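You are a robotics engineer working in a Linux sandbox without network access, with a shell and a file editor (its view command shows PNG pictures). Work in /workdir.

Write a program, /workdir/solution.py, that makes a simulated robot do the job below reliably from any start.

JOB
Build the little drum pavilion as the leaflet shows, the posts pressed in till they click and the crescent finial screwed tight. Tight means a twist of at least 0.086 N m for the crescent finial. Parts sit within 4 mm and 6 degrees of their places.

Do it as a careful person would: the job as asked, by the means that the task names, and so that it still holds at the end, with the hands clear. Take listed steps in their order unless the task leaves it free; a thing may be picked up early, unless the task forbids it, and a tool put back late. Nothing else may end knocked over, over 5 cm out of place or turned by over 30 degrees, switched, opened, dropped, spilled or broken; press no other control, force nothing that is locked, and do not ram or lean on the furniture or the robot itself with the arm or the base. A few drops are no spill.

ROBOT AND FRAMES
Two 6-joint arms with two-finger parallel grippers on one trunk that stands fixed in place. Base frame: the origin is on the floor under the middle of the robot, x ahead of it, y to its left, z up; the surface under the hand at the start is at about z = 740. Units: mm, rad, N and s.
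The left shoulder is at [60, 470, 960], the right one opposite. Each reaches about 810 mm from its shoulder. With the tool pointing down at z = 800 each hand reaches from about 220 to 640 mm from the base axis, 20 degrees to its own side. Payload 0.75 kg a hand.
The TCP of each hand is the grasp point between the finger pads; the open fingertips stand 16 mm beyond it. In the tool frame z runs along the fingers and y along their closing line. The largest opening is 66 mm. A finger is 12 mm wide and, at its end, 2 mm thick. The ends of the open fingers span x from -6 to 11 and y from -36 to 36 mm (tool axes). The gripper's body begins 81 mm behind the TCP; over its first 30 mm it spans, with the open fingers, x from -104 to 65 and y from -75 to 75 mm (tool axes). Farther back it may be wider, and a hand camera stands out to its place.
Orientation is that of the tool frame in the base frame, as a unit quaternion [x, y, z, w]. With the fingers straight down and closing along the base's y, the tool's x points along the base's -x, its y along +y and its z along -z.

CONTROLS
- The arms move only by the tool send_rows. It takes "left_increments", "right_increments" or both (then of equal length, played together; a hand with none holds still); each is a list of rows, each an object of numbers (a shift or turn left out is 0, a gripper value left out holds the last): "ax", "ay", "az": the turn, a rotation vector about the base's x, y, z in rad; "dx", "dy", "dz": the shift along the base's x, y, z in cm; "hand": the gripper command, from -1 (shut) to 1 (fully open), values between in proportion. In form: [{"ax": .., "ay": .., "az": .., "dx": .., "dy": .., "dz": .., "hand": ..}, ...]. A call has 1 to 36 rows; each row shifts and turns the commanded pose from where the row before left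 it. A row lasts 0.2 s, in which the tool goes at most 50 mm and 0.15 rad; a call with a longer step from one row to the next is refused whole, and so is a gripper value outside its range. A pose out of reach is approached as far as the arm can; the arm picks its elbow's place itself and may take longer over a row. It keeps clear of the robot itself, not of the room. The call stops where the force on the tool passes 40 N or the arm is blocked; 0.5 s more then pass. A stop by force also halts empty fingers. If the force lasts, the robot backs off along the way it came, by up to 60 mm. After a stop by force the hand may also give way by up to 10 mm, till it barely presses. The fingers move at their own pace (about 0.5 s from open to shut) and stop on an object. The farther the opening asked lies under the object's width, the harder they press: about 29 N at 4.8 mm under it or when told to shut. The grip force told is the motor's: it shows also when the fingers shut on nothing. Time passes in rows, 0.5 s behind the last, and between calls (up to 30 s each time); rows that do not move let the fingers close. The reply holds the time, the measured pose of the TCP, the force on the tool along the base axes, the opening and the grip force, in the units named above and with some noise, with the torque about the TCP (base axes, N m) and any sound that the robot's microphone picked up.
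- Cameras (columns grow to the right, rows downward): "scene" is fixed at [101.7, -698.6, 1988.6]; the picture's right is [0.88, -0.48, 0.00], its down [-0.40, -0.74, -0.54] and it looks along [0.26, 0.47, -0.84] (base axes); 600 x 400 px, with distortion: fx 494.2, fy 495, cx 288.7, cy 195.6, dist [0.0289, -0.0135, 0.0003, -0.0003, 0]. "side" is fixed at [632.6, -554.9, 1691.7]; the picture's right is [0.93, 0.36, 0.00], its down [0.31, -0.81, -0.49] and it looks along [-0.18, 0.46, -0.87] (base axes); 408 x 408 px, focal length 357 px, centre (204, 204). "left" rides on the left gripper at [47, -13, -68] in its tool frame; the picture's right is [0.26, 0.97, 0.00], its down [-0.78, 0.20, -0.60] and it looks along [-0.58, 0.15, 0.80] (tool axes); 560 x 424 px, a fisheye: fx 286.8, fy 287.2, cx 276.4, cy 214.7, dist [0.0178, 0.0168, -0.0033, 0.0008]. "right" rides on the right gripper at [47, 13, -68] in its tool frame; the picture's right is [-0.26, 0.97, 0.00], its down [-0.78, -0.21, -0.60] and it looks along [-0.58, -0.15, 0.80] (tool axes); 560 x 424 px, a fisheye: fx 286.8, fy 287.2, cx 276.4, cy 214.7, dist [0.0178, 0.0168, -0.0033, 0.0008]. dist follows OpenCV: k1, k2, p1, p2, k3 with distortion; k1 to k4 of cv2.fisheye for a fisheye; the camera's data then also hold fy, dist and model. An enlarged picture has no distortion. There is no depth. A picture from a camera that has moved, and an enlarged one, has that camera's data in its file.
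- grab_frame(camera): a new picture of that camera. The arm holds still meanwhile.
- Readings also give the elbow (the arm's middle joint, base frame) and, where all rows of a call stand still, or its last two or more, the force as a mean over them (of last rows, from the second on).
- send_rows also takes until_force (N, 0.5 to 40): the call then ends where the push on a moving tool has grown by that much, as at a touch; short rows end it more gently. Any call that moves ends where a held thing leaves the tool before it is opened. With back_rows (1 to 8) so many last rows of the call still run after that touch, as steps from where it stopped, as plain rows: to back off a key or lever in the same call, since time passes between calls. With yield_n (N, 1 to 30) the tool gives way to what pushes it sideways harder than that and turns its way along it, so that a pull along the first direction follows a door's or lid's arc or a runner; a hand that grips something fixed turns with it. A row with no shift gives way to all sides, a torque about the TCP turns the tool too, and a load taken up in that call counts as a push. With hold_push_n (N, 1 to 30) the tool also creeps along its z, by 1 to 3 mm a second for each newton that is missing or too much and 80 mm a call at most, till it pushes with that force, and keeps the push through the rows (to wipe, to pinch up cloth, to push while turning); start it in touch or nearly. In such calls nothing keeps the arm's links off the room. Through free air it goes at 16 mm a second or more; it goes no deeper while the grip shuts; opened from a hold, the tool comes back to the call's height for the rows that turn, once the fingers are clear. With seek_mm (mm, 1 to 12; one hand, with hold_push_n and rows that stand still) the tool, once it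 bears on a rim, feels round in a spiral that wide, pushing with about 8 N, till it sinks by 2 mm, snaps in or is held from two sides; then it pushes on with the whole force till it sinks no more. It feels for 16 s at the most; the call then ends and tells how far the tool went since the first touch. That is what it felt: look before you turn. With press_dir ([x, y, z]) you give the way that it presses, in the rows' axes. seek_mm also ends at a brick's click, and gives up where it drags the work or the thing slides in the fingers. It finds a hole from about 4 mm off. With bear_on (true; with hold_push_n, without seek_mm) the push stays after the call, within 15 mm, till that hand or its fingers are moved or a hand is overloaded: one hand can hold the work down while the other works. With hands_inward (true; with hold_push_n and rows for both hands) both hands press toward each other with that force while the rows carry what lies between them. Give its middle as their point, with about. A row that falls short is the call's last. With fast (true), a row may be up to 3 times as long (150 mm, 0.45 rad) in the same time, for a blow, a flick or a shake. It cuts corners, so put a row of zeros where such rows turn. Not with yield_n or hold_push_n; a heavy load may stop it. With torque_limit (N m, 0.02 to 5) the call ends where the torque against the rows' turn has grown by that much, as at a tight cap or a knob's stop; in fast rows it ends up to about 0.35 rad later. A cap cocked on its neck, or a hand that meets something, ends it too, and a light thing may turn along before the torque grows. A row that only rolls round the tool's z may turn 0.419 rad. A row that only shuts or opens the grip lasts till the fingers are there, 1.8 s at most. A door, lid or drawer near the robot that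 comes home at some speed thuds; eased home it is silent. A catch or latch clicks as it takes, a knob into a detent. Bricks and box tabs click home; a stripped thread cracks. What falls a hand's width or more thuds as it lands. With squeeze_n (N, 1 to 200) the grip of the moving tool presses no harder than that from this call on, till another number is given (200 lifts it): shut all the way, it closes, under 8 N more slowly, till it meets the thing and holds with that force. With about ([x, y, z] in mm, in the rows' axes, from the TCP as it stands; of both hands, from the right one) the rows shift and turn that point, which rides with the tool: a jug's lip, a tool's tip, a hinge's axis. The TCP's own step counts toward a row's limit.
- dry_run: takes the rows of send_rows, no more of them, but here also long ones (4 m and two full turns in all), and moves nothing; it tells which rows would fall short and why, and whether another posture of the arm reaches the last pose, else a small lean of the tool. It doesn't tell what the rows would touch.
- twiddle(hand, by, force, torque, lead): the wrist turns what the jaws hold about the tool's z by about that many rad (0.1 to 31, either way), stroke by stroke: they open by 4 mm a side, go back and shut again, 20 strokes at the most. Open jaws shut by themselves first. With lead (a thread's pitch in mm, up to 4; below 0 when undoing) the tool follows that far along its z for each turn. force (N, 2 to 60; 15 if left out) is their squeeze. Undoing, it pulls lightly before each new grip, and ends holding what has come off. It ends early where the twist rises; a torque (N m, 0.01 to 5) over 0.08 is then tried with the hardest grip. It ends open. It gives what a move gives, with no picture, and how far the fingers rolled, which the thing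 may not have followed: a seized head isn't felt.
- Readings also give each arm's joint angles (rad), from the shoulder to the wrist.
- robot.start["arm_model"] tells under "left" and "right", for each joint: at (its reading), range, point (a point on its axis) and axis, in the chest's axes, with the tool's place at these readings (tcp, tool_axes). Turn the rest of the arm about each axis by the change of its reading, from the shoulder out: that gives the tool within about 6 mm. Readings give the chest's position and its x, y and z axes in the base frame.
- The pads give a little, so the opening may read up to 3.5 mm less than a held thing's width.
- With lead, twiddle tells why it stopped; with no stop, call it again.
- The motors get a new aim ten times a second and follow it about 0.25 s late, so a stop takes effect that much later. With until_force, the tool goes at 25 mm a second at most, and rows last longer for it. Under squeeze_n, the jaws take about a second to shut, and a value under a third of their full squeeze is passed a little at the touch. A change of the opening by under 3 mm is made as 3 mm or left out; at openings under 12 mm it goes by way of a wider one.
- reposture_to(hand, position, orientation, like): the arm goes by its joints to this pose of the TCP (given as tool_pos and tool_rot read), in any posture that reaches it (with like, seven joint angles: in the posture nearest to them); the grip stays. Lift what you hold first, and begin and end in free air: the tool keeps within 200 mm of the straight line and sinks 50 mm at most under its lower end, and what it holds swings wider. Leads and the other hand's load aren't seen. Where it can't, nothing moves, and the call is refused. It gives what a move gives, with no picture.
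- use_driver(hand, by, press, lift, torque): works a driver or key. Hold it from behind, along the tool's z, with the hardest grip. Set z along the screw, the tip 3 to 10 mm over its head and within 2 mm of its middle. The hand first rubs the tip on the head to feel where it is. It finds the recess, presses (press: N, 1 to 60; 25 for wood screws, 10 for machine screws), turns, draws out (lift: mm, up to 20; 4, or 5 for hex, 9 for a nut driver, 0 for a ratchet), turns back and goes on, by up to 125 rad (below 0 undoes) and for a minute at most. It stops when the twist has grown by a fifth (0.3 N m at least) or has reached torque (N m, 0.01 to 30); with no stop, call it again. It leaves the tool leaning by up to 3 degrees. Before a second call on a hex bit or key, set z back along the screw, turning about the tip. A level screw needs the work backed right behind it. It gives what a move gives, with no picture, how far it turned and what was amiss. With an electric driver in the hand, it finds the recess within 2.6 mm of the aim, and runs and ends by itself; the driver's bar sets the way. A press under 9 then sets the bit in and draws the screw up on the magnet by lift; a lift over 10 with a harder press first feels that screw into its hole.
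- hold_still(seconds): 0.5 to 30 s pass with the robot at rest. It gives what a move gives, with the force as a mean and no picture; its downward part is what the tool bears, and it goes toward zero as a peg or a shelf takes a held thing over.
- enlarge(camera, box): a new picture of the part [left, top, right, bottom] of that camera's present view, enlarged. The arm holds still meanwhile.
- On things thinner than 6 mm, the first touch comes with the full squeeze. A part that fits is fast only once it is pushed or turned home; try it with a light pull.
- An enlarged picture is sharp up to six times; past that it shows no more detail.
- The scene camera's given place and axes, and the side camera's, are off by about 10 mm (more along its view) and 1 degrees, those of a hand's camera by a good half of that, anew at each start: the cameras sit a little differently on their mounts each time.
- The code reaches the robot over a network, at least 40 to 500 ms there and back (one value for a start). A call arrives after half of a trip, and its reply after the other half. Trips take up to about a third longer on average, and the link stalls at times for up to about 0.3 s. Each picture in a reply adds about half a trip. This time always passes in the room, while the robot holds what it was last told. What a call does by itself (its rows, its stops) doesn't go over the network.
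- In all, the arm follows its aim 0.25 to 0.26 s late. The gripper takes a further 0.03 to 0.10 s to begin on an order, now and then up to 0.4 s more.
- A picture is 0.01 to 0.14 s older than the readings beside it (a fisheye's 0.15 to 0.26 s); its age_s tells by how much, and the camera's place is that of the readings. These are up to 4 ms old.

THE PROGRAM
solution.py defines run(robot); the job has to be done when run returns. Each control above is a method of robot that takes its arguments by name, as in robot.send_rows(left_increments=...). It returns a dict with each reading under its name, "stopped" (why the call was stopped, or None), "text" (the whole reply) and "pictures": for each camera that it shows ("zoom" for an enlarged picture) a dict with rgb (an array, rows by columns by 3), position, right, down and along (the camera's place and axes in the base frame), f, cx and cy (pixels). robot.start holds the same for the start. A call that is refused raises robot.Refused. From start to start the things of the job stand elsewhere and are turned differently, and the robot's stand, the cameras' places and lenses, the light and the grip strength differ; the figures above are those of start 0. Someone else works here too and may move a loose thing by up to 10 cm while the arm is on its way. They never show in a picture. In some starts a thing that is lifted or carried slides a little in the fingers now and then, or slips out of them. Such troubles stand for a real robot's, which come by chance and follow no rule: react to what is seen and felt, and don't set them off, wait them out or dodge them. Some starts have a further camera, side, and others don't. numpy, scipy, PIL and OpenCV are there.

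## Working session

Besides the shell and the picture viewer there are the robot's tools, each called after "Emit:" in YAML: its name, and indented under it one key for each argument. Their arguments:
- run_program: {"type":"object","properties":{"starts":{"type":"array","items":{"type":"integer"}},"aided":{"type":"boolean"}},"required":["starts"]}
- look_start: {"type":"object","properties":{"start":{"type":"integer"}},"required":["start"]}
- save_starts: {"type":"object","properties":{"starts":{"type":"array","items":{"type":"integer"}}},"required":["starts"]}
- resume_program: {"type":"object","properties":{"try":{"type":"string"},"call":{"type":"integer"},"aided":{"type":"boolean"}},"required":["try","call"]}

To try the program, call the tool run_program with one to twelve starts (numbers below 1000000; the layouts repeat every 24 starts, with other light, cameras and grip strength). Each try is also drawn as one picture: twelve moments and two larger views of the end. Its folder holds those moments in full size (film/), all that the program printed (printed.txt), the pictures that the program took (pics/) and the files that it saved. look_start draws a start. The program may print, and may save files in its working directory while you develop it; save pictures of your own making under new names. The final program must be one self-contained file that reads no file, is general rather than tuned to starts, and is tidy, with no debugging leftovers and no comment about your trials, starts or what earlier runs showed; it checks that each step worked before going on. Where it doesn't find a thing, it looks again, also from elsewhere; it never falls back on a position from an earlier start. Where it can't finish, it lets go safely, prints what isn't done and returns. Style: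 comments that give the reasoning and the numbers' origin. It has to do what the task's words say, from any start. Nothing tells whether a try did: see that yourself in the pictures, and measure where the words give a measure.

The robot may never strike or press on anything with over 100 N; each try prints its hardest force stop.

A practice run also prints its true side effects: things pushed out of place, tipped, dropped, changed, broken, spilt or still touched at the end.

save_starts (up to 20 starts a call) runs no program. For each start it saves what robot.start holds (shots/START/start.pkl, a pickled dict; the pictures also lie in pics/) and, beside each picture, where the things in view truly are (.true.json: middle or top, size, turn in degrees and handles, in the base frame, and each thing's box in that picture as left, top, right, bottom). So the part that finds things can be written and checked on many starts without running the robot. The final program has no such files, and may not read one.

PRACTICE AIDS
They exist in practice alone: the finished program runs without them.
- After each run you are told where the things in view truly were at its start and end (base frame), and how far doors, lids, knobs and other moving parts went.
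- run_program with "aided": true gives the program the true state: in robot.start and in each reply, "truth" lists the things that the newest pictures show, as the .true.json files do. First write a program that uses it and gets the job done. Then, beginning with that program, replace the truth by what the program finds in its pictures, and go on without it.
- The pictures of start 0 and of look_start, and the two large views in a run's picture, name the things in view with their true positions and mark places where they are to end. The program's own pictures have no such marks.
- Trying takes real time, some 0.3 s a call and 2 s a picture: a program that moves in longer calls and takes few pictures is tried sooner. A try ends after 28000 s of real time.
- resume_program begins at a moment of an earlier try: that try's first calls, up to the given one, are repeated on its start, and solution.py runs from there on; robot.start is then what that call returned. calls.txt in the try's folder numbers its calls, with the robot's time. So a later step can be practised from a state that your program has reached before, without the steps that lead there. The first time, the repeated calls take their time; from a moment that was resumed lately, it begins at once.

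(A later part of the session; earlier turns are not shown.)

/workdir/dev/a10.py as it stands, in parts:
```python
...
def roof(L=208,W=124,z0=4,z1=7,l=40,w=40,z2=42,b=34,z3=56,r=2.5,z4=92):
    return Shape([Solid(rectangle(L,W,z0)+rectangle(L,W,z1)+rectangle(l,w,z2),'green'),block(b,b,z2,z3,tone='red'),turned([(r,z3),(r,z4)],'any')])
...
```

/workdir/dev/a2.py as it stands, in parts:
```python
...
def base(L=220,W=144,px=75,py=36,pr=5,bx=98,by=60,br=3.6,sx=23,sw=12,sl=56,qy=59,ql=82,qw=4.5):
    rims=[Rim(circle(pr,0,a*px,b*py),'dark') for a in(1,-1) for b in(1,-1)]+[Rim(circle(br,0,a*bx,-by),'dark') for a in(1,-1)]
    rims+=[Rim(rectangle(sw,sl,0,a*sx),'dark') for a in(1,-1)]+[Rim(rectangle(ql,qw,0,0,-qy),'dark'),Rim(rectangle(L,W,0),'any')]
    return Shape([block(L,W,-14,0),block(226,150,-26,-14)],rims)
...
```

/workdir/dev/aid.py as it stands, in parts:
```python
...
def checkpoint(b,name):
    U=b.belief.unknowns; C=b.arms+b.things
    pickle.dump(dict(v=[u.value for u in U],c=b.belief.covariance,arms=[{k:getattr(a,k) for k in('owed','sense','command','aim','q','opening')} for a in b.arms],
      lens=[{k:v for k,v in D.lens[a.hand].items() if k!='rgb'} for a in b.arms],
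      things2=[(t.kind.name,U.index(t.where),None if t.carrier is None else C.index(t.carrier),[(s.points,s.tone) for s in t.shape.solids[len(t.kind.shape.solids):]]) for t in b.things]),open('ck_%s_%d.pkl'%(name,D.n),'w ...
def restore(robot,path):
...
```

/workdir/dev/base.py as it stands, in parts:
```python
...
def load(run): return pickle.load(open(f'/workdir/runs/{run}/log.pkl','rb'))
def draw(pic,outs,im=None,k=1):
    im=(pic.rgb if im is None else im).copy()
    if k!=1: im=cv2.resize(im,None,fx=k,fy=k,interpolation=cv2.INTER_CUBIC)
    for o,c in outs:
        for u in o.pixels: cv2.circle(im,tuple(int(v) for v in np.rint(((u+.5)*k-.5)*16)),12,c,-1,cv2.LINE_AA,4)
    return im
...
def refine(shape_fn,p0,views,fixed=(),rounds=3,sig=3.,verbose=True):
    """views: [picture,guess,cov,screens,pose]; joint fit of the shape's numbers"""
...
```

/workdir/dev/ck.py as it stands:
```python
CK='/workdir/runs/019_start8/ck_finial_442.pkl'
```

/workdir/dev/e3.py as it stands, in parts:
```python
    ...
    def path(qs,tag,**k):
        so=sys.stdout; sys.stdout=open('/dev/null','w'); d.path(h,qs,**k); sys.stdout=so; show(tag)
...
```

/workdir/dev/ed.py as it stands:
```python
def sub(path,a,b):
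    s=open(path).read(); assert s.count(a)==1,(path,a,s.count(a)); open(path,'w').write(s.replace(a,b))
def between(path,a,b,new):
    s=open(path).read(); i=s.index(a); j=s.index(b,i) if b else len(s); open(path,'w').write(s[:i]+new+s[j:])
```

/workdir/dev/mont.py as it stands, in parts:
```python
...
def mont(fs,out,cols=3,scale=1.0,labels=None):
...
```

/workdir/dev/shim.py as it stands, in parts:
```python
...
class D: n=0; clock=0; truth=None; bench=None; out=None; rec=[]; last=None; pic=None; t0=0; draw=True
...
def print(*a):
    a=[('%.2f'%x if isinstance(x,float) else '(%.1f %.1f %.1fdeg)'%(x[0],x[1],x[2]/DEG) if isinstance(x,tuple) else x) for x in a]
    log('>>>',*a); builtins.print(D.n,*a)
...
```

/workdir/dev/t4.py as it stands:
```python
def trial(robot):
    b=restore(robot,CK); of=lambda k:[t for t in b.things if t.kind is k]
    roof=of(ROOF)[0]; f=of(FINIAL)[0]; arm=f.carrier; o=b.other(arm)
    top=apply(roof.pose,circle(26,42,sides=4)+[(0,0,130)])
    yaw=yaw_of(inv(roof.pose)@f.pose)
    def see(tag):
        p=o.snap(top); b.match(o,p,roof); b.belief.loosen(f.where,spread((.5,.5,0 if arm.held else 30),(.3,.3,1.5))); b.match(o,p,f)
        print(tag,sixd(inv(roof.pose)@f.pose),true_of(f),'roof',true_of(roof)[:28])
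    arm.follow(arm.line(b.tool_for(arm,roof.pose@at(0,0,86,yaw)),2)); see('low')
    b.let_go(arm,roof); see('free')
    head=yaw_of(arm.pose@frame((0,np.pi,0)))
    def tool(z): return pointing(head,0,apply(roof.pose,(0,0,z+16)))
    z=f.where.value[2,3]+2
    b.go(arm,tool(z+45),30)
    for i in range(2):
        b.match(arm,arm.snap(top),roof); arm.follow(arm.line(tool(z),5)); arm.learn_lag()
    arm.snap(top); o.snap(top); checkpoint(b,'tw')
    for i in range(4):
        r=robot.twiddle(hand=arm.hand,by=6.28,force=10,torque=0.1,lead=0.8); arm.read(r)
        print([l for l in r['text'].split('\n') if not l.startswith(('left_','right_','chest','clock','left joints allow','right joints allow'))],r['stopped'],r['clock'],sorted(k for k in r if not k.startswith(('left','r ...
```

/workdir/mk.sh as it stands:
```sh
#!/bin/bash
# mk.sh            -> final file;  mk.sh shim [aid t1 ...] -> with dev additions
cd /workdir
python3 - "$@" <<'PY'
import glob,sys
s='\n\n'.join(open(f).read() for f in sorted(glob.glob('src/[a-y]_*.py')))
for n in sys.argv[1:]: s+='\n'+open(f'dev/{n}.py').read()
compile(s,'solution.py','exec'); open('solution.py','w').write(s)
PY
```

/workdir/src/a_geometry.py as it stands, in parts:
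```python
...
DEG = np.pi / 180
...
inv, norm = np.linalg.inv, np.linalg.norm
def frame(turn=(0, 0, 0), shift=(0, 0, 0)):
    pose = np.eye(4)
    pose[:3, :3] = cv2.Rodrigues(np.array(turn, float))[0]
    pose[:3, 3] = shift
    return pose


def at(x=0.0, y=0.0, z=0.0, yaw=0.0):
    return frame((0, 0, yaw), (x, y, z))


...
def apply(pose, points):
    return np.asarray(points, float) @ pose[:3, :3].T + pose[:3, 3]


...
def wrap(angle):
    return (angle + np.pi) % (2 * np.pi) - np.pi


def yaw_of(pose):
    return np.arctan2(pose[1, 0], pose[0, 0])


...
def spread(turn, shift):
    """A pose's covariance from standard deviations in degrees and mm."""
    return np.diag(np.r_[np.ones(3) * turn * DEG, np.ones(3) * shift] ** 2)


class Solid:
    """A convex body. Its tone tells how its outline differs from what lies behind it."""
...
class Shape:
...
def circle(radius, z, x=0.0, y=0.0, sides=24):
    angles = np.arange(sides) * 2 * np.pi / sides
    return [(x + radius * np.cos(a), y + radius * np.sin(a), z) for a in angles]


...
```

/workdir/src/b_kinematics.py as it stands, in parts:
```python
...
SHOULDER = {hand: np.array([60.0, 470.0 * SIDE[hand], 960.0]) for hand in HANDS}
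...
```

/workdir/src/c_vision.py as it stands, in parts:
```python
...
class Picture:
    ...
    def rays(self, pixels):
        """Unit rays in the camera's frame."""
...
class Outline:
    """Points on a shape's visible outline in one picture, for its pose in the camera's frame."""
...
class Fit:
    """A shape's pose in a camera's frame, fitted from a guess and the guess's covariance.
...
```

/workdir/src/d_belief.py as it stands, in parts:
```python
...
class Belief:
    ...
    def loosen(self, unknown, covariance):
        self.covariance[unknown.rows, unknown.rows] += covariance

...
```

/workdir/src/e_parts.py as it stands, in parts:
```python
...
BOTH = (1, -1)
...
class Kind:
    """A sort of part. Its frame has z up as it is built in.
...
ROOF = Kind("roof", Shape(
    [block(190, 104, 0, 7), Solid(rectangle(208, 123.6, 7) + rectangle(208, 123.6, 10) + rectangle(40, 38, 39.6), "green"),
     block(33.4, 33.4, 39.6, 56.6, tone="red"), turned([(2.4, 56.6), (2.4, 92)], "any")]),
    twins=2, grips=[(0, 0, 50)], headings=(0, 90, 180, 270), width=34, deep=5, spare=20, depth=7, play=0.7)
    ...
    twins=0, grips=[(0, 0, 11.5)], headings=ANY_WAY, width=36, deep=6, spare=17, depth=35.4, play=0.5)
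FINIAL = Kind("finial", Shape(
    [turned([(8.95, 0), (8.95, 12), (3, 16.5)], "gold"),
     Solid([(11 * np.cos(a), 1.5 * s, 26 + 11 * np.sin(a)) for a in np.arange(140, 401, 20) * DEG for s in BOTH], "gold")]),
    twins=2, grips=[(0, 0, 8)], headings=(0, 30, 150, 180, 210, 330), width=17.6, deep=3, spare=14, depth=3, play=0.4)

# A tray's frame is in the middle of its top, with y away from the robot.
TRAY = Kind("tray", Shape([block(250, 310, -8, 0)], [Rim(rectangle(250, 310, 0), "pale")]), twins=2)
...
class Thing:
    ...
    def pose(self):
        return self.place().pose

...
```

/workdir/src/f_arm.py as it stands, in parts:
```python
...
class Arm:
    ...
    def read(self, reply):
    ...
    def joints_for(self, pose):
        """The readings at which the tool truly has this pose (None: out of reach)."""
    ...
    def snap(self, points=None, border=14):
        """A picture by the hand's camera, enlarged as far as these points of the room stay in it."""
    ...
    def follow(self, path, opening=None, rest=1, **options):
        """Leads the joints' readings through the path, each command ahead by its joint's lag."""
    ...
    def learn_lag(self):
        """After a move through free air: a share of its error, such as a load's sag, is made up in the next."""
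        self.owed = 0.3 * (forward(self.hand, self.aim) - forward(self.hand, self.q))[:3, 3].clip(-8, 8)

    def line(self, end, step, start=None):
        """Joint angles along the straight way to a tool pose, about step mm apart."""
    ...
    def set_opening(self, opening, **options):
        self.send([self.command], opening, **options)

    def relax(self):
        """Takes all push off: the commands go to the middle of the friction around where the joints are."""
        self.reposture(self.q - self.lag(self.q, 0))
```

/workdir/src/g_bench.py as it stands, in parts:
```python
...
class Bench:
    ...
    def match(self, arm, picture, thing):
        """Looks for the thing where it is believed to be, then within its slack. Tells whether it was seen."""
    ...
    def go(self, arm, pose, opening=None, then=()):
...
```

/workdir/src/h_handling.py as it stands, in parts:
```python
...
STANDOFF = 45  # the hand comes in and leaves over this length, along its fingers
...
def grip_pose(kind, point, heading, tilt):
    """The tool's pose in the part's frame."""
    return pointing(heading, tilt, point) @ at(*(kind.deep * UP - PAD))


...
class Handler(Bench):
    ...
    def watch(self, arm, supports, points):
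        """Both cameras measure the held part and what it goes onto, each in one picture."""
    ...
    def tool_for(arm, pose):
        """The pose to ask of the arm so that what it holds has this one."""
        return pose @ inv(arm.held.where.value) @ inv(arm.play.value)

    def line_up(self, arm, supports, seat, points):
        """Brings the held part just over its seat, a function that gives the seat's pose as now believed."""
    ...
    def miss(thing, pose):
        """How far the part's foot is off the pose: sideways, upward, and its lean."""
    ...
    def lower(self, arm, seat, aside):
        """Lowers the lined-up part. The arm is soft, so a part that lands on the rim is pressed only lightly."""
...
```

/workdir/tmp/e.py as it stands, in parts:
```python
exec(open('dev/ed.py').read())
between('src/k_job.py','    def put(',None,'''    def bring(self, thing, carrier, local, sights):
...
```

Emit:
resume_program:
  try: "019_start8"
  call: 442
  aided: true

```text
start 8: the program ran to its end; ended at 820 s after 5 calls; force stops 0; side effects: none; picture: runs/020_start8/film.png
truly, at the start (base frame, mm): drum stand base middle [390.0, -5.0, 753.0], turned -18.0 degrees; drum cradle middle [465.0, 387.0, 783.0], turned -89.0 degrees; drum cradle middle [466.0, 327.0, 783.0], turned -89.0 degrees; little drum middle [316.0, 403.0, 774.0], turned 23.0 degrees; front plaque middle [351.0, 239.0, 768.0], turned -89.0 degrees; drum beater middle [468.0, 262.0, 785.0], turned -89.0 degrees; drum beater middle [469.0, 212.0, 785.0], turned -89.0 degrees; roof beam middle [303.0, -277.0, 754.0], turned -89.0 degrees; roof beam middle [355.0, -276.0, 754.0], turned -89.0 degrees; little roof middle [518.0, -273.0, 794.0], turned -89.0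 degrees; little dome middle [418.0, -236.0, 761.0], turned 6.0 degrees; dark post middle [562.0, 394.0, 819.0], turned -89.0 degrees; dark post middle [564.0, 339.0, 819.0], turned -89.0 degrees; dark post middle [565.0, 284.0, 819.0], turned -89.0 degrees; dark post middle [566.0, 229.0, 819.0], turned -89.0 degrees; crescent finial middle [404.0, -297.0, 765.0], turned 45.0 degrees
truly, at the end (base frame, mm): drum stand base middle [358.0, -3.0, 753.0], turned -91.0 degrees; drum cradle middle [358.0, 19.0, 787.0], turned -91.0 degrees; drum cradle middle [358.0, -26.0, 787.0], turned -91.0 degrees; little drum middle [358.0, -3.0, 835.0], turned -91.0 degrees; front plaque middle [298.0, -2.0, 772.0], turned -91.0 degrees; drum beater middle [303.0, 92.0, 789.0], turned -106.0 degrees; drum beater middle [299.0, -102.0, 789.0], turned -136.0 degrees; little roof middle [357.0, -3.0, 930.0], turned -91.0 degrees; little dome middle [357.0, -3.0, 953.0], turned 25.0 degrees; dark post middle [323.0, 72.0, 821.0], turned -137.0 degrees; dark post middle [395.0, 71.0, 821.0], turned -134.0 degrees; dark post middle [320.0, -78.0, 821.0], turned 180.0 degrees; dark post middle [392.0, -79.0, 821.0], turned -151.0 degrees; crescent finial middle [357.0, -3.0, 989.0], turned 71.0 degrees; parts board middle [450.0, 301.0, 752.0], turned -89.0 degrees; parts board middle [433.0, -275.0, 744.0], turned -89.0 degrees
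444 low [ -0.1  -0.6 179.1   0.8   0.9  89.8] true[358  -3 991] y71 T1 err[-0.3 -0.6 -1.0] roof true[357  -3 930] y-91 T0 er
447 free [  0.0   0.1 162.0   0.8   0.3  87.4] true[357  -3 989] y71 T0 err[ 0.3 -0.7 -1.4] roof true[357  -3 930] y-91 T0 er
447 Traceback (most recent call last): | File "solution.py", line 1307, in run | File "solution.py", line 1409, in trial | File "solution.py", line 974, in go | <run_path>.Setback: the right arm doesn't reach |
```

```bash
cd /workdir && python3 - <<'EOF'
exec(open('dev/ed.py').read())
sub('dev/t4.py',"    b.go(arm,tool(z+45),30)\n","    arm.follow(arm.line(tool(z+20),7))\n")
EOF
./mk.sh shim aid ck t1 t4
```

```text
(no output)
```

Emit:
resume_program:
  try: "019_start8"
  call: 442
  aided: true

```text
start 8: the program ran to its end; ended at 820 s after 5 calls; force stops 0; side effects: none; picture: runs/021_start8/film.png
truly, at the start (base frame, mm): drum stand base middle [390.0, -5.0, 753.0], turned -18.0 degrees; drum cradle middle [465.0, 387.0, 783.0], turned -89.0 degrees; drum cradle middle [466.0, 327.0, 783.0], turned -89.0 degrees; little drum middle [316.0, 403.0, 774.0], turned 23.0 degrees; front plaque middle [351.0, 239.0, 768.0], turned -89.0 degrees; drum beater middle [468.0, 262.0, 785.0], turned -89.0 degrees; drum beater middle [469.0, 212.0, 785.0], turned -89.0 degrees; roof beam middle [303.0, -277.0, 754.0], turned -89.0 degrees; roof beam middle [355.0, -276.0, 754.0], turned -89.0 degrees; little roof middle [518.0, -273.0, 794.0], turned -89.0 degrees; little dome middle [418.0, -236.0, 761.0], turned 6.0 degrees; dark post middle [562.0, 394.0, 819.0], turned -89.0 degrees; dark post middle [564.0, 339.0, 819.0], turned -89.0 degrees; dark post middle [565.0, 284.0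, 819.0], turned -89.0 degrees; dark post middle [566.0, 229.0, 819.0], turned -89.0 degrees; crescent finial middle [404.0, -297.0, 765.0], turned 45.0 degrees
truly, at the end (base frame, mm): drum stand base middle [358.0, -3.0, 753.0], turned -91.0 degrees; drum cradle middle [358.0, 19.0, 787.0], turned -91.0 degrees; drum cradle middle [358.0, -26.0, 787.0], turned -91.0 degrees; little drum middle [358.0, -3.0, 835.0], turned -91.0 degrees; front plaque middle [298.0, -2.0, 772.0], turned -91.0 degrees; drum beater middle [303.0, 92.0, 789.0], turned -106.0 degrees; drum beater middle [299.0, -102.0, 789.0], turned -136.0 degrees; little roof middle [358.0, -2.0, 930.0], turned -91.0 degrees; little dome middle [357.0, -3.0, 953.0], turned 25.0 degrees; dark post middle [323.0, 72.0, 821.0], turned -137.0 degrees; dark post middle [395.0, 71.0, 821.0], turned -134.0 degrees; dark post middle [320.0, -78.0, 821.0], turned 180.0 degrees; dark post middle [392.0, -79.0, 821.0], turned -151.0 degrees; crescent finial middle [358.0, -2.0, 989.0], turned 72.0 degrees; parts board middle [450.0, 301.0, 752.0], turned -89.0 degrees; parts board middle [433.0, -275.0, 744.0], turned -89.0 degrees
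444 low [ -1.1   0.3 179.2   0.9   0.3  87.6] true[358  -3 990] y71 T0 err[-0.7 -0.6 -2.2] roof true[358  -2 931] y-91 T0 er
447 free [ -0.1   0.2 162.2   0.9   0.4  87.2] true[358  -2 989] y72 T0 err[-0.6 -1.7 -1.6] roof true[358  -2 930] y-91 T0 er
447 Traceback (most recent call last): | File "solution.py", line 1307, in run | File "solution.py", line 1409, in trial | File "solution.py", line 844, in line | <run_path>.Setback: the right arm doesn't reach |
```

```bash
cd /workdir && python3 - <<'EOF'
exec(open('dev/ed.py').read())
between('dev/t4.py',"    head=yaw_of",None,'''    head=np.arctan2(*(f.pose[:3,3]-SHOULDER[arm.hand])[1::-1])
    Z=[88.5]
    def tool(a): return at(*apply(roof.pose,(0,0,Z[0])))@grip_pose(FINIAL,(0,0,7),head+a*DEG,22*DEG)
    arm.relax()
    b.go(arm,tool(50)@at(z=-STANDOFF),30)
    for i in range(2):
        b.match(arm,arm.snap(top),roof); arm.follow(arm.line(tool(50),5)); arm.learn_lag()
    arm.snap(top); o.snap(top); checkpoint(b,'tw')
    def tr(): return [(t['centre'],t['yaw'],t['tilt']) for t in D.truth if t['name'].split()[-1] in('finial','roof','base')]
    stops=0
    for i in range(14):
        arm.set_opening(0); m0=D.rec[-1][2][arm.hand+'_moment'][2]
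        try: arm.follow([arm.joints_for(tool(a)) for a in np.linspace(50,-50,17)[1:]],torque_limit=0.12); r=D.rec[-1][2]
        except Setback as e: print(e); r=D.rec[-2][2]; stops+=1
        o.snap(top); print('M',m0,r[arm.hand+'_moment'],r[arm.hand+'_force'],arm.opening,tr())
        Z[0]=[t['centre'][2] for t in D.truth if 'finial' in t['name']][0]-989+88.5
        arm.set_opening(30)
        if stops==2: break
        b.match(arm,arm.snap(top),roof)
        a0=wrap(yaw_of(arm.pose@frame((0,np.pi,0)))-head)/DEG
        arm.follow([arm.joints_for(tool(a)) for a in np.linspace(a0,50,15)[1:]]); arm.learn_lag()
        b.match(arm,arm.snap(top),roof)
''')
EOF
./mk.sh shim aid ck t1 t4
```

```text
(no output)
```

Emit:
resume_program:
  try: "019_start8"
  call: 442
  aided: true

```text
start 8: the program ran to its end; ended at 844 s after 20 calls; force stops 1, the hardest at 40 N; side effects: bedug roof is still touched; picture: runs/022_start8/film.png
truly, at the start (base frame, mm): drum stand base middle [390.0, -5.0, 753.0], turned -18.0 degrees; drum cradle middle [465.0, 387.0, 783.0], turned -89.0 degrees; drum cradle middle [466.0, 327.0, 783.0], turned -89.0 degrees; little drum middle [316.0, 403.0, 774.0], turned 23.0 degrees; front plaque middle [351.0, 239.0, 768.0], turned -89.0 degrees; drum beater middle [468.0, 262.0, 785.0], turned -89.0 degrees; drum beater middle [469.0, 212.0, 785.0], turned -89.0 degrees; roof beam middle [303.0, -277.0, 754.0], turned -89.0 degrees; roof beam middle [355.0, -276.0, 754.0], turned -89.0 degrees; little roof middle [518.0, -273.0, 794.0], turned -89.0 degrees; little dome middle [418.0, -236.0, 761.0], turned 6.0 degrees; dark post middle [562.0, 394.0, 819.0], turned -89.0 degrees; dark post middle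 [564.0, 339.0, 819.0], turned -89.0 degrees; dark post middle [565.0, 284.0, 819.0], turned -89.0 degrees; dark post middle [566.0, 229.0, 819.0], turned -89.0 degrees; crescent finial middle [404.0, -297.0, 765.0], turned 45.0 degrees
truly, at the end (base frame, mm): drum stand base middle [358.0, -3.0, 753.0], turned -91.0 degrees; drum cradle middle [358.0, 19.0, 787.0], turned -91.0 degrees; little drum middle [358.0, -3.0, 835.0], turned -91.0 degrees; front plaque middle [298.0, -2.0, 772.0], turned -91.0 degrees; drum beater middle [303.0, 92.0, 789.0], turned -106.0 degrees; drum beater middle [299.0, -102.0, 789.0], turned -136.0 degrees; little roof middle [358.0, -3.0, 931.0], turned -89.0 degrees; little dome middle [357.0, -4.0, 955.0], turned 31.0 degrees; dark post middle [323.0, 72.0, 821.0], turned -137.0 degrees; dark post middle [395.0, 71.0, 821.0], turned -134.0 degrees; dark post middle [320.0, -78.0, 821.0], turned 180.0 degrees; dark post middle [392.0, -79.0, 821.0], turned -151.0 degrees; crescent finial middle [548.0, 171.0, 748.0], turned 53.0 degrees; parts board middle [433.0, -275.0, 744.0], turned -89.0 degrees; parts board middle [450.0, 302.0, 752.0], turned -89.0 degrees; drum pavilion leaflet middle [754.0, -8.0, 873.0], turned -85.0 degrees
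444 low [  0.5  -0.9 179.2  -0.0   1.6  91.6] true[358  -2 993] y71 T2 err[ 0.3 -1.0 -1.2] roof true[357  -3 930] y-91 T0 er
447 free [  0.5  -0.9 179.2  -0.0   1.6  91.6] true[548 171 748] y53 T90 err[-189.7 -174.0  243.8] roof true[357  -3 930] y-91 T0 er
458 M -0.04 [0.19, -0.02, 0.09] [-3.5, -9.6, -2.8] 0.00 [([358.0, -3.0, 753.0], -91.0, 0), ([358.0, -2.0, 930.0], -91.0, 0), ([548.0, 171.0, 748.0], 53.0, 90)]
462 Traceback (most recent call last): | File "solution.py", line 1307, in run | File "solution.py", line 1426, in trial | File "solution.py", line 831, in follow | File "solution.py", line 812, in send | s are from after the stop); the commanded pose is now the measured one |
```

```bash
cd /workdir && ls runs/019_start8/pics | grep png | tr '\n' ' '; echo; ls runs/021_start8/pics | grep png | tr '\n' ' '; cat dev/meas.py; cat dev/mont.py; grep -h finial shots/0/pics/000_right.true.json | head -3; python3 -c "
import json
for t in json.load(open('/workdir/shots/0/pics/000_scene.true.json')): print(t)" | cut -c1-250 | grep -E "finial|dome|roof'"
```

```text
450_zoom.png 453_zoom.png 455_zoom.png 457_zoom.png 459_zoom.png 464_zoom.png 465_zoom.png 467_zoom.png 468_zoom.png 471_zoom.png 472_zoom.png 475_zoom.png 476_zoom.png 479_zoom.png 480_zoom.png 483_zoom.png 485_zoom.png 487_zoom.png 491_zoom.png 492_zoom.png 495_zoom.png 496_zoom.png 497_zoom.png 498_zoom.png 
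499_zoom.png 501_zoom.png 504_zoom.png exec(open('/workdir/dev/base.py').read())
P={}
for n,d in pickle.load(open('tmp/P.pkl','rb')).items():
    p=P[n]=Picture.__new__(Picture); p.__dict__=d; p.screens=[(Shape([Solid(x) for x in a]),b,c) for a,b,c in p.screens]
def rect(p,T,w,z0,z1,k,face=True,step=10):
    if face:
        d=p.true[:3,3]-T[:3,3]; T=at(*T[:3,3],np.arctan2(d[1],d[0])+np.pi/2)
    X,Z=np.meshgrid(np.arange(-w,w,1/k),np.arange(z1,z0,-1/k))
    im=p.sample(np.uint8(255*(p.rgb/255)**.7),p.project(apply(inv(p.true)@T,np.stack([X,X*0,Z],-1)))).copy()
    for x in range(-(w//step)*step,w,step):
        for z in range(-(-z0//step)*step,z1,step):
            cv2.drawMarker(im,(int((x+w)*k),int((z1-z)*k)),(0,255,255),cv2.MARKER_CROSS,5)
            if x==-(w//step)*step: cv2.putText(im,str(z),(int((x+w)*k)+3,int((z1-z)*k)+4),0,.35,(0,0,255))
    return im
def near(p,name):
    c=[t for t in p.truth[name]]; d=[norm(p.project(apply(inv(p.true),t['centre']))-p.size/2) for t in c]; return tpose(c[int(np.argmin(d))])
def row(ims,f='tmp/a.png'):
    H=max(i.shape[0] for i in ims); cv2.imwrite(f,np.hstack([np.pad(i,((0,H-i.shape[0]),(0,4),(0,0))) for i in ims])[...,::-1])
import sys
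from PIL import Image, ImageDraw
def mont(fs,out,cols=3,scale=1.0,labels=None):
    ims=[Image.open(f).convert('RGB') if isinstance(f,str) else Image.fromarray(f) for f in fs]
    if scale!=1: ims=[i.resize((int(i.width*scale),int(i.height*scale)),Image.LANCZOS) for i in ims]
    w=max(i.width for i in ims); h=max(i.height for i in ims)
    cols=min(cols,len(ims))
    M=Image.new('RGB',(w*cols,h*((len(ims)+cols-1)//cols)))
    for i,im in enumerate(ims):
        lab=labels[i] if labels else (fs[i].split('/')[-1] if isinstance(fs[i],str) else str(i))
        dr=ImageDraw.Draw(im); dr.rectangle([0,0,6*len(lab)+4,12],fill=(0,0,0)); dr.text((2,0),lab,fill=(255,255,0))
        M.paste(im,((i%cols)*w,(i//cols)*h))
    M.save(out)
if __name__=='__main__':
    mont(sys.argv[4:],sys.argv[1],int(sys.argv[2]),float(sys.argv[3]))
{"time_s": 0.0, "things": [{"name": "drum stand base", "centre": [420.0, -99.0, 753.0], "size": [226.0, 150.0, 26.0], "yaw": 165.0, "tilt": 0, "foot_top_z": [740.0, 766.0], "box": [281, 46, 409, 210]}, {"name": "drum cradle", "centre": [506.0, 283.0, 783.0], "size": [10.0, 61.0, 70.0], "yaw": -80.0, "tilt": 0, "foot_top_z": [748.0, 818.0], "box": [537, 113, 572, 160]}, {"name": "drum cradle", "centre": [516.0, 223.0, 783.0], "size": [10.0, 61.0, 70.0], "yaw": -80.0, "tilt": 0, "foot_top_z": [748.0, 818.0], "box": [516, 125, 548, 170]}, {"name": "little drum", "centre": [419.0, 442.0, 767.0], "size": [93.0, 53.0, 53.0], "yaw": 17.0, "tilt": 103, "foot_top_z": [735.0, 799.0], "box": [576, 39, 602, 87]}, {"name": "front plaque", "centre": [414.0, 120.0, 768.0], "size": [80.0, 3.0, 40.0], "yaw": -80.0, "tilt": 0, "foot_top_z": [748.0, 788.0], "box": [449, 77, 511, 121]}, {"name": "drum beater", "centre": [526.0, 159.0, 785.0], "size": [14.0, 14.0, 74.0], "yaw":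 -80.0, "tilt": 0, "foot_top_z": [748.0, 822.0], "box": [492, 154, 502, 160]}, {"name": "drum beater", "centre": [535.0, 110.0, 785.0], "size": [14.0, 14.0, 74.0], "yaw": -80.0, "tilt": 0, "foot_top_z": [748.0, 822.0]}, {"name": "roof beam", "centre": [352.0, -380.0, 754.0], "size": [180.0, 16.0, 13.0], "yaw": -90.0, "tilt": 0, "foot_top_z": [748.0, 761.0], "box": [98, 132, 198, 188]}, {"name": "roof beam", "centre": [404.0, -380.0, 754.0], "size": [180.0, 16.0, 13.0], "yaw": -90.0, "tilt": 0, "foot_top_z": [748.0, 761.0], "box": [116, 163, 214, 212]}, {"name": "little roof", "centre": [567.0, -380.0, 794.0], "size": [208.0, 124.0, 92.0], "yaw": -90.0, "tilt": 0, "foot_top_z": [748.0, 840.0], "box": [170, 220, 273, 301]}, {"name": "little dome", "centre": [429.0, -242.0, 758.0], "size": [39.0, 39.0, 27.0], "yaw": -168.0, "tilt": 19, "foot_top_z": [738.0, 778.0], "box": [233, 160, 260, 187]}, {"name": "dark post", "centre": [601.0, 304.0, 819.0], "size": [14.0, 14.0, 136.0], "yaw": -80.0, "tilt": 0, "foot_top_z": [751.0, 887.0]}, {"name": "dark post", "centre": [610.0, 249.0, 819.0], "size": [14.0, 14.0, 136.0], "yaw": -80.0, "tilt": 0, "foot_top_z": [751.0, 887.0]}, {"name": "dark post", "centre": [619.0, 195.0, 819.0], "size": [14.0, 14.0, 136.0], "yaw": -80.0, "tilt": 0, "foot_top_z": [751.0, 887.0]}, {"name": "dark post", "centre": [628.0, 141.0, 819.0], "size": [14.0, 14.0, 136.0], "yaw": -80.0, "tilt": 0, "foot_top_z": [751.0, 887.0]}, {"name": "crescent finial", "centre": [452.0, -392.0, 765.0], "size": [22.0, 18.0, 34.0], "yaw": 115.0, "tilt": 0, "foot_top_z": [748.0, 782.0]}]}
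```

```bash
cd /workdir && python3 dev/mont.py tmp/a.png 4 0.7 runs/019_start8/pics/{483,485,487}_zoom.png runs/021_start8/pics/504_zoom.png; cat dev/base.py | head -50
```

```text
import sys,glob,pickle,json,time
sys.path.insert(0,'/workdir/dev')
from mont import mont
for _f in sorted(glob.glob('/workdir/src/[a-y]_*.py')): exec(compile(open(_f).read(),_f,'exec'))
np.set_printoptions(suppress=True,linewidth=220,precision=2)
cv2.setNumThreads(1)
import geo
def sixd(T): x=six(T); x[:3]/=DEG; return x
def load(run): return pickle.load(open(f'/workdir/runs/{run}/log.pkl','rb'))
def draw(pic,outs,im=None,k=1):
    im=(pic.rgb if im is None else im).copy()
    if k!=1: im=cv2.resize(im,None,fx=k,fy=k,interpolation=cv2.INTER_CUBIC)
    for o,c in outs:
        for u in o.pixels: cv2.circle(im,tuple(int(v) for v in np.rint(((u+.5)*k-.5)*16)),12,c,-1,cv2.LINE_AA,4)
    return im
def truths(L):
    out={}
    for t in L[0][2]['truth']: out.setdefault(t['name'].split()[-1],[]).append(t)
    return out
def tpose(t,z=None): return at(t['centre'][0],t['centre'][1],t['foot_top_z'][0] if z is None else z,t['yaw']*DEG)
def adj(T):
    R,p=T[:3,:3],T[:3,3]; A=np.zeros((6,6)); A[:3,:3]=A[3:,3:]=R; A[3:,:3]=np.cross(np.eye(3),p)@R; return A
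def refine(shape_fn,p0,views,fixed=(),rounds=3,sig=3.,verbose=True):
    """views: [picture,guess,cov,screens,pose]; joint fit of the shape's numbers"""
    p=dict(p0); names=[k for k in p if k not in fixed]
    from scipy.spatial import cKDTree
    for it in range(rounds):
        sh=shape_fn(**p); alt=[shape_fn(**dict(p,**{k:p[k]+.15})) for k in names]
        A=np.eye(len(names))/sig**2; b=np.array([p0[k]-p[k] for k in names])/sig**2; sup=[]
        for v in views:
            pic,guess,cov,scr=v[:4]
            f=Fit(pic,sh,guess,cov,scr); sup.append(f.support); v[4:]=[f]
            if f.support<.25: continue
            o=Outline(pic,sh,f.pose,scr,count=600); off=o.offsets(7 if it==0 else 3); ok=np.isfinite(off)
            J=np.einsum('ni,nij->nj',o.normals,o.slopes()); K=[]
            for a in alt:
                o2=Outline(pic,a,f.pose,(),count=3000,border=-20); d,i=cKDTree(o2.points).query(o.points)
                K.append(((o2.pixels[i]-o.pixels)*o2.normals[i]).sum(1)/.15*((o2.normals[i]*o.normals).sum(1)>.995))
            J=np.c_[J,np.array(K).T][ok]; off=off[ok]; w=1/(1+(off/(3 if it==0 else 1))**2)**2*4*.2
            H=(J.T*w)@J; g=(J.T*w)@off; H[:6,:6]+=inv(cov); g[:6]-=inv(cov)@six(inv(guess)@f.pose)
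            S=H[6:,:6]@inv(H[:6,:6]); A+=H[6:,6:]-S@H[:6,6:]; b+=g[6:]-S@g[:6]
        d=np.linalg.solve(A,b)
        for k,x in zip(names,d): p[k]+=x
    if verbose: print(' '.join('%s=%.2f(%.2f)'%(k,p[k],s) for k,s in zip(names,np.sqrt(np.diag(inv(A))))),'support',np.array(sup))
    return p
```

View /workdir/tmp/a.png

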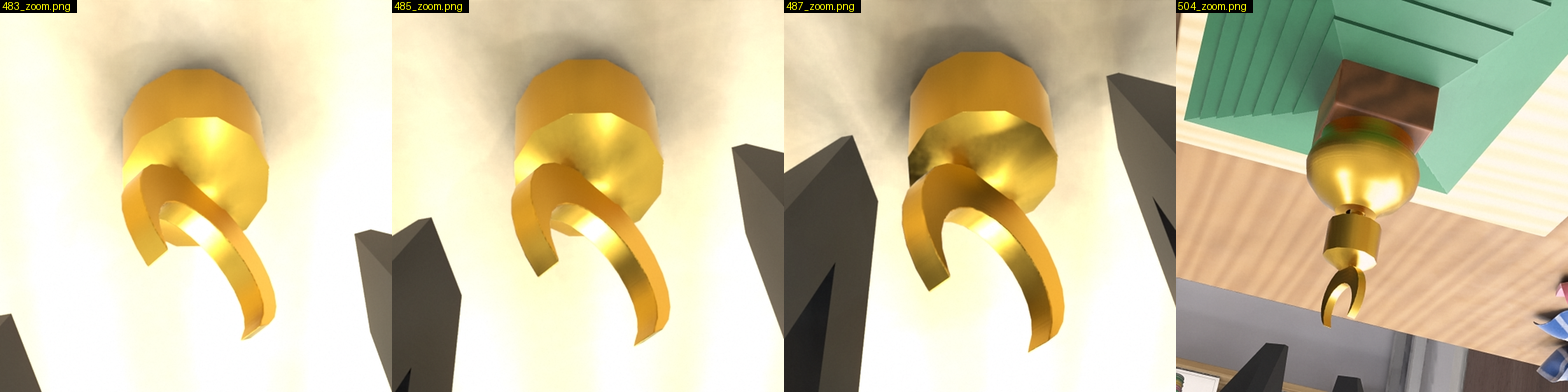

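```bash
cd /workdir && export OMP_NUM_THREADS=1 OPENBLAS_NUM_THREADS=1 && cat >> dev/base.py <<'EOF'
def loadpic(path,cam='right'):
    d=json.load(open(path[:-4]+'.json')); d['rgb']=cv2.imread(path)[...,::-1]; return Picture(d,cam)
EOF
cat runs/019_start8/pics/483_zoom.json; cat > tmp/f.py <<'EOF'
exec(open('/workdir/dev/base.py').read())
def fin(r=8.95,h=12,hc=16.5,rc=2,zc=26,R=11,zi=29,ri=9.2,t=1.5):
    c=(R*R-ri*ri+(zi-zc)**2)/(2*(zi-zc)); a=np.arccos(-c/R); b=np.arccos(-(c+zc-zi)/ri)
    ribs=[[(R*np.sin(u*a),s*t,zc-R*np.cos(u*a)) for s in BOTH]+[(ri*np.sin(u*b),s*t,zi-ri*np.cos(u*b)) for s in BOTH] for u in np.linspace(-1,1,13)]
    return Shape([Solid(circle(r,0,sides=12)+circle(r,h,sides=12)+circle(rc,hc,sides=12),'gold')]+[Solid(p+q,'gold') for p,q in zip(ribs,ribs[1:])])
views=[]
for f,T in [('019_start8/pics/%d'%n,at(404,-297,748,45*DEG)) for n in (483,485,487)]+[('021_start8/pics/504',at(358,-2,972,72*DEG)),('020_start8/pics/504',at(357,-3,972,71*DEG))]:
    p=loadpic('runs/%s_zoom.png'%f); g=inv(p.told)@T
    if '504' in f:
        d=p.rays(np.array([250.,325.]))*norm(g[:3,3]); g[:3,3]=d
    else:
        g[:3,3]+=p.rays(p.size/2)*norm(apply(g,(0,0,17)))-apply(g,(0,0,17))
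    cov=spread(3,3); g=Fit(p,fin(),g,cov).pose
    views.append([p,g,spread(3,1.5),()])
p=refine(fin,dict(r=8.95,h=12,hc=16.5,rc=2,zc=26,R=11,zi=29,ri=9.2,t=1.5),views,fixed=('R',),rounds=5,sig=1.)
mont([draw(v[0],[(Outline(v[0],fin(**p),v[4].pose),(0,0,255))]) for v in views[1:]],'tmp/a.png',4,.7)
EOF
python3 tmp/f.py
```

```text
{"position": [336.6, -302.6, 872.5], "right": [-0.0518, 0.9986, 0.0113], "down": [0.6854, 0.0274, 0.7276], "along": [0.7263, 0.0454, -0.6859], "f": 1578.6, "cx": 285.1, "cy": 695.9, "age_s": 0.193}Traceback (most recent call last):
  File "/workdir/tmp/f.py", line 8, in <module>
    p=loadpic('runs/%s_zoom.png'%f); g=inv(p.told)@T
  File "<string>", line 47, in loadpic
FileNotFoundError: [Errno 2] No such file or directory: 'runs/020_start8/pics/504_zoom.json'
```

View /workdir/tmp/a.png

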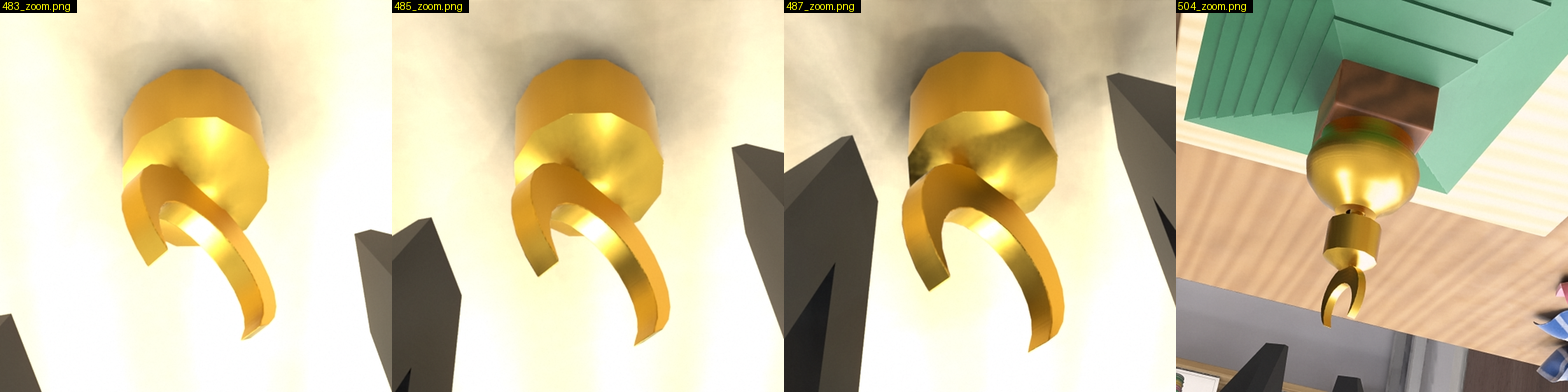

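```bash
cd /workdir && export OMP_NUM_THREADS=1 OPENBLAS_NUM_THREADS=1 && sed -i "s/,('020_start8\/pics\/504',at(357,-3,972,71\*DEG))//" tmp/f.py && python3 tmp/f.py
```

```text
r=9.04(0.01) h=12.06(0.04) hc=16.68(0.59) rc=2.12(0.83) zc=26.12(0.03) zi=29.45(0.05) ri=8.88(0.03) t=1.67(0.01) support [0.95 0.94 0.88 0.8 ]
```

View /workdir/tmp/a.png

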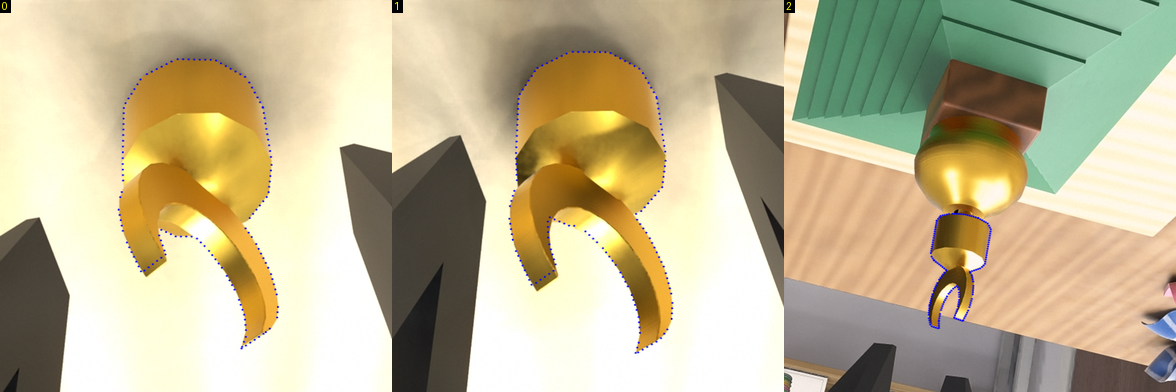

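```bash
cd /workdir && python3 - <<'EOF'
exec(open('dev/ed.py').read())
between('src/e_parts.py','FINIAL = Kind','# A tray','''CRESCENT = [[(radius * np.sin(share * end), 1.6 * s, z - radius * np.cos(share * end))
             for radius, z, end in ((11, 26, 139 * DEG), (8.8, 29.3, 124 * DEG)) for s in BOTH]
            for share in np.linspace(-1, 1, 11)]
FINIAL = Kind("finial", Shape(
    [Solid(circle(9, 0, sides=12) + circle(9, 12, sides=12) + circle(2, 16.5, sides=12), "gold")]
    + [Solid(a + b, "gold") for a, b in zip(CRESCENT, CRESCENT[1:])]),
    twins=2, grips=[(0, 0, 8)], headings=(15, 45, 135, 165, 195, 225, 315, 345), width=17.4, deep=3, spare=14,
    depth=4, play=0.4)

''')
sub('dev/t4.py',"    arm.follow(arm.line(b.tool_for(arm,roof.pose@at(0,0,86,yaw)),2)); see('low')\n",'''    f.where.value=f.where.value@at(yaw=-16*DEG); b.belief.loosen(f.where,spread(2,1)); yaw-=16*DEG
    seat=lambda:roof.pose@at(0,0,88,yaw)
    for i in range(4):
        b.line_up(arm,[roof],seat,top); b.lower(arm,seat,np.zeros(3)); b.watch(arm,[roof],top); see('low')
        if b.miss(f,seat())[1]<1.5: break
''')
EOF
./mk.sh shim aid ck t1 t4
```

```text
(no output)
```

Emit:
resume_program:
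  try: "019_start8"
  call: 442
  aided: true

```text
start 8: the program ran to its end; ended at 1042 s after 119 calls; force stops 0; side effects: none; picture: runs/023_start8/film.png
truly, at the start (base frame, mm): drum stand base middle [390.0, -5.0, 753.0], turned -18.0 degrees; drum cradle middle [465.0, 387.0, 783.0], turned -89.0 degrees; drum cradle middle [466.0, 327.0, 783.0], turned -89.0 degrees; little drum middle [316.0, 403.0, 774.0], turned 23.0 degrees; front plaque middle [351.0, 239.0, 768.0], turned -89.0 degrees; drum beater middle [468.0, 262.0, 785.0], turned -89.0 degrees; drum beater middle [469.0, 212.0, 785.0], turned -89.0 degrees; roof beam middle [303.0, -277.0, 754.0], turned -89.0 degrees; roof beam middle [355.0, -276.0, 754.0], turned -89.0 degrees; little roof middle [518.0, -273.0, 794.0], turned -89.0 degrees; little dome middle [418.0, -236.0, 761.0], turned 6.0 degrees; dark post middle [562.0, 394.0, 819.0], turned -89.0 degrees; dark post middle [564.0, 339.0, 819.0], turned -89.0 degrees; dark post middle [565.0, 284.0, 819.0], turned -89.0 degrees; dark post middle [566.0, 229.0, 819.0], turned -89.0 degrees; crescent finial middle [404.0, -297.0, 765.0], turned 45.0 degrees
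truly, at the end (base frame, mm): drum stand base middle [358.0, -3.0, 753.0], turned -91.0 degrees; drum cradle middle [358.0, 19.0, 787.0], turned -91.0 degrees; drum cradle middle [358.0, -26.0, 787.0], turned -91.0 degrees; little drum middle [358.0, -3.0, 835.0], turned -91.0 degrees; front plaque middle [298.0, -2.0, 772.0], turned -91.0 degrees; drum beater middle [303.0, 92.0, 789.0], turned -106.0 degrees; drum beater middle [300.0, -104.0, 789.0], turned -136.0 degrees; little roof middle [359.0, -6.0, 930.0], turned -91.0 degrees; little dome middle [359.0, -6.0, 953.0], turned 24.0 degrees; dark post middle [323.0, 72.0, 821.0], turned -137.0 degrees; dark post middle [395.0, 71.0, 821.0], turned -134.0 degrees; dark post middle [320.0, -78.0, 821.0], turned 180.0 degrees; dark post middle [392.0, -79.0, 821.0], turned -151.0 degrees; crescent finial middle [359.0, -6.0, 986.0], turned 127.0 degrees; parts board middle [433.0, -275.0, 744.0], turned -89.0 degrees; parts board middle [450.0, 301.0, 752.0], turned -89.0 degrees
452 low [  0.1  -0.3 163.7  -0.0   0.2  87.9] true[357  -4 989] y74 T0 err[ 0.0  1.1 -0.3] roof true[358  -4 930] y-91 T0 er
455 free [  0.5   0.3 164.9   0.2   0.3  87.7] true[358  -4 989] y74 T0 err[-0.8  0.8 -0.5] roof true[358  -4 930] y-91 T0 er
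466 M 0.02 [0.29, 0.02, 0.09] [-4.1, -9.7, -3.9] 16.00 [([358.0, -3.0, 753.0], -91.0, 0), ([357.0, -4.0, 930.0], -92.0, 0), ([357.0, -4.0, 989.0], -18.0, 0)]
473 M -0.06 [0.21, -0.07, 0.11] [-4.9, -8.2, -0.4] 16.50 [([358.0, -3.0, 753.0], -91.0, 0), ([358.0, -5.0, 930.0], -92.0, 0), ([358.0, -5.0, 989.0], -117.0, 0)]
480 M -0.07 [0.28, 0.06, 0.12] [-3.7, -7.6, 0.1] 16.90 [([358.0, -3.0, 753.0], -91.0, 0), ([358.0, -5.0, 930.0], -92.0, 0), ([358.0, -5.0, 988.0], 142.0, 0)]
487 M -0.08 [0.19, 0.03, 0.07] [-4.9, -8.6, 0.2] 16.50 [([358.0, -3.0, 753.0], -91.0, 0), ([359.0, -5.0, 930.0], -92.0, 0), ([359.0, -5.0, 988.0], 41.0, 0)]
494 M -0.04 [0.28, -0.08, 0.11] [-4.3, -8.2, -0.5] 16.30 [([358.0, -3.0, 753.0], -91.0, 0), ([359.0, -5.0, 930.0], -91.0, 0), ([360.0, -5.0, 988.0], -58.0, 0)]
501 M -0.09 [0.21, -0.03, 0.07] [-3.6, -9.2, 0.1] 16.00 [([358.0, -3.0, 753.0], -91.0, 0), ([359.0, -5.0, 930.0], -91.0, 0), ([359.0, -5.0, 988.0], -153.0, 0)]
508 M -0.07 [0.01, 0.01, 0.02] [-2.3, -4.3, -0.5] 17.30 [([358.0, -3.0, 753.0], -91.0, 0), ([359.0, -6.0, 930.0], -91.0, 0), ([359.0, -6.0, 988.0], 107.0, 0)]
515 M -0.09 [0.24, -0.02, 0.08] [-3.5, -7.2, 0.5] 16.90 [([358.0, -3.0, 753.0], -91.0, 0), ([360.0, -6.0, 930.0], -91.0, 0), ([360.0, -6.0, 987.0], 8.0, 0)]
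522 M -0.05 [0.35, -0.12, 0.06] [-3.6, -7.4, 0.1] 17.30 [([358.0, -3.0, 753.0], -91.0, 0), ([359.0, -6.0, 930.0], -91.0, 0), ([359.0, -6.0, 987.0], -93.0, 0)]
529 M -0.02 [0.21, -0.09, 0.06] [-3.5, -7.9, -1.6] 16.00 [([358.0, -3.0, 753.0], -91.0, 0), ([358.0, -6.0, 930.0], -91.0, 0), ([358.0, -6.0, 987.0], 166.0, 0)]
536 M -0.06 [0.24, -0.07, 0.07] [-3.7, -9.2, -0.5] 16.30 [([358.0, -3.0, 753.0], -91.0, 0), ([359.0, -6.0, 930.0], -91.0, 0), ([359.0, -6.0, 987.0], 67.0, 0)]
543 M -0.06 [0.25, -0.08, 0.13] [-3.7, -7.1, -1.2] 16.90 [([358.0, -3.0, 753.0], -91.0, 0), ([358.0, -6.0, 930.0], -91.0, 0), ([358.0, -6.0, 986.0], -33.0, 0)]
550 M -0.07 [0.22, 0.0, 0.08] [-4.6, -8.5, 0.3] 16.70 [([358.0, -3.0, 753.0], -91.0, 0), ([359.0, -5.0, 930.0], -91.0, 0), ([359.0, -5.0, 986.0], -133.0, 0)]
557 M 0.04 [0.32, -0.14, 0.09] [-3.4, -7.5, -2.0] 16.30 [([358.0, -3.0, 753.0], -91.0, 0), ([359.0, -6.0, 930.0], -91.0, 0), ([359.0, -6.0, 986.0], 127.0, 0)]
```

```bash
cd /workdir && ls runs/023_start8/*.pkl; tail -1 runs/023_start8/calls.txt; cat > dev/t5.py <<'EOF'
def trial(robot):
    b=restore(robot,CK); of=lambda k:[t for t in b.things if t.kind is k]; D.n=561
    roof=of(ROOF)[0]; f=of(FINIAL)[0]; o,arm=b.arms
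    arm.read(robot.start); arm.relax()
    top=apply(roof.pose,circle(26,42,sides=4)+[(0,0,130)])
    head=np.arctan2(*(f.pose[:3,3]-SHOULDER[arm.hand])[1::-1])
    b.belief.loosen(roof.where,spread(.3,2)); b.match(o,o.snap(top),roof); b.match(arm,arm.snap(top),roof)
    def tool(a): return at(*apply(roof.pose,(0,0,84.5)))@grip_pose(FINIAL,(0,0,7),head+a*DEG,22*DEG)
    def tr(): return [(t['centre'],t['yaw'],t['tilt']) for t in D.truth if t['name'].split()[-1] in('finial','roof','base')]
    def txt(r): return [l for l in r['text'].split('\n') if not l.startswith(('left_','right_','chest','clock','left joints allow','right joints allow'))]
    limits=[.08,.12,.16,.2,.3,.5]
    for i in range(16):
        arm.set_opening(0); m0=D.rec[-1][2][arm.hand+'_moment'][2]
        try: arm.follow([arm.joints_for(tool(a)) for a in np.linspace(50,-50 if len(limits)==6 else 20,17)[1:]],torque_limit=limits[0]); r=D.rec[-1][2]; st=len(limits)<6
        except Setback as e: r=D.rec[-2][2]; st=1
        a0=wrap(yaw_of(arm.pose@frame((0,np.pi,0)))-head)/DEG
        o.snap(top); print('M',limits[0],m0,r[arm.hand+'_moment'],r[arm.hand+'_force'],arm.opening,a0,tr(),txt(r))
        arm.set_opening(30)
        if st: limits.pop(0)
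        if not limits: break
        b.match(arm,arm.snap(top),roof)
        arm.follow([arm.joints_for(tool(a)) for a in np.linspace(a0,50,15)[1:]]); arm.learn_lag()
        b.match(arm,arm.snap(top),roof); checkpoint(b,'s')
EOF
echo "CK='$(ls /workdir/runs/023_start8/ck_tw*.pkl)'" > dev/ck.py && ./mk.sh shim aid ck t1 t5
```

```text
runs/023_start8/ck_tw_463.pkl
runs/023_start8/rec.pkl
561 1041.7 s enlarge
```

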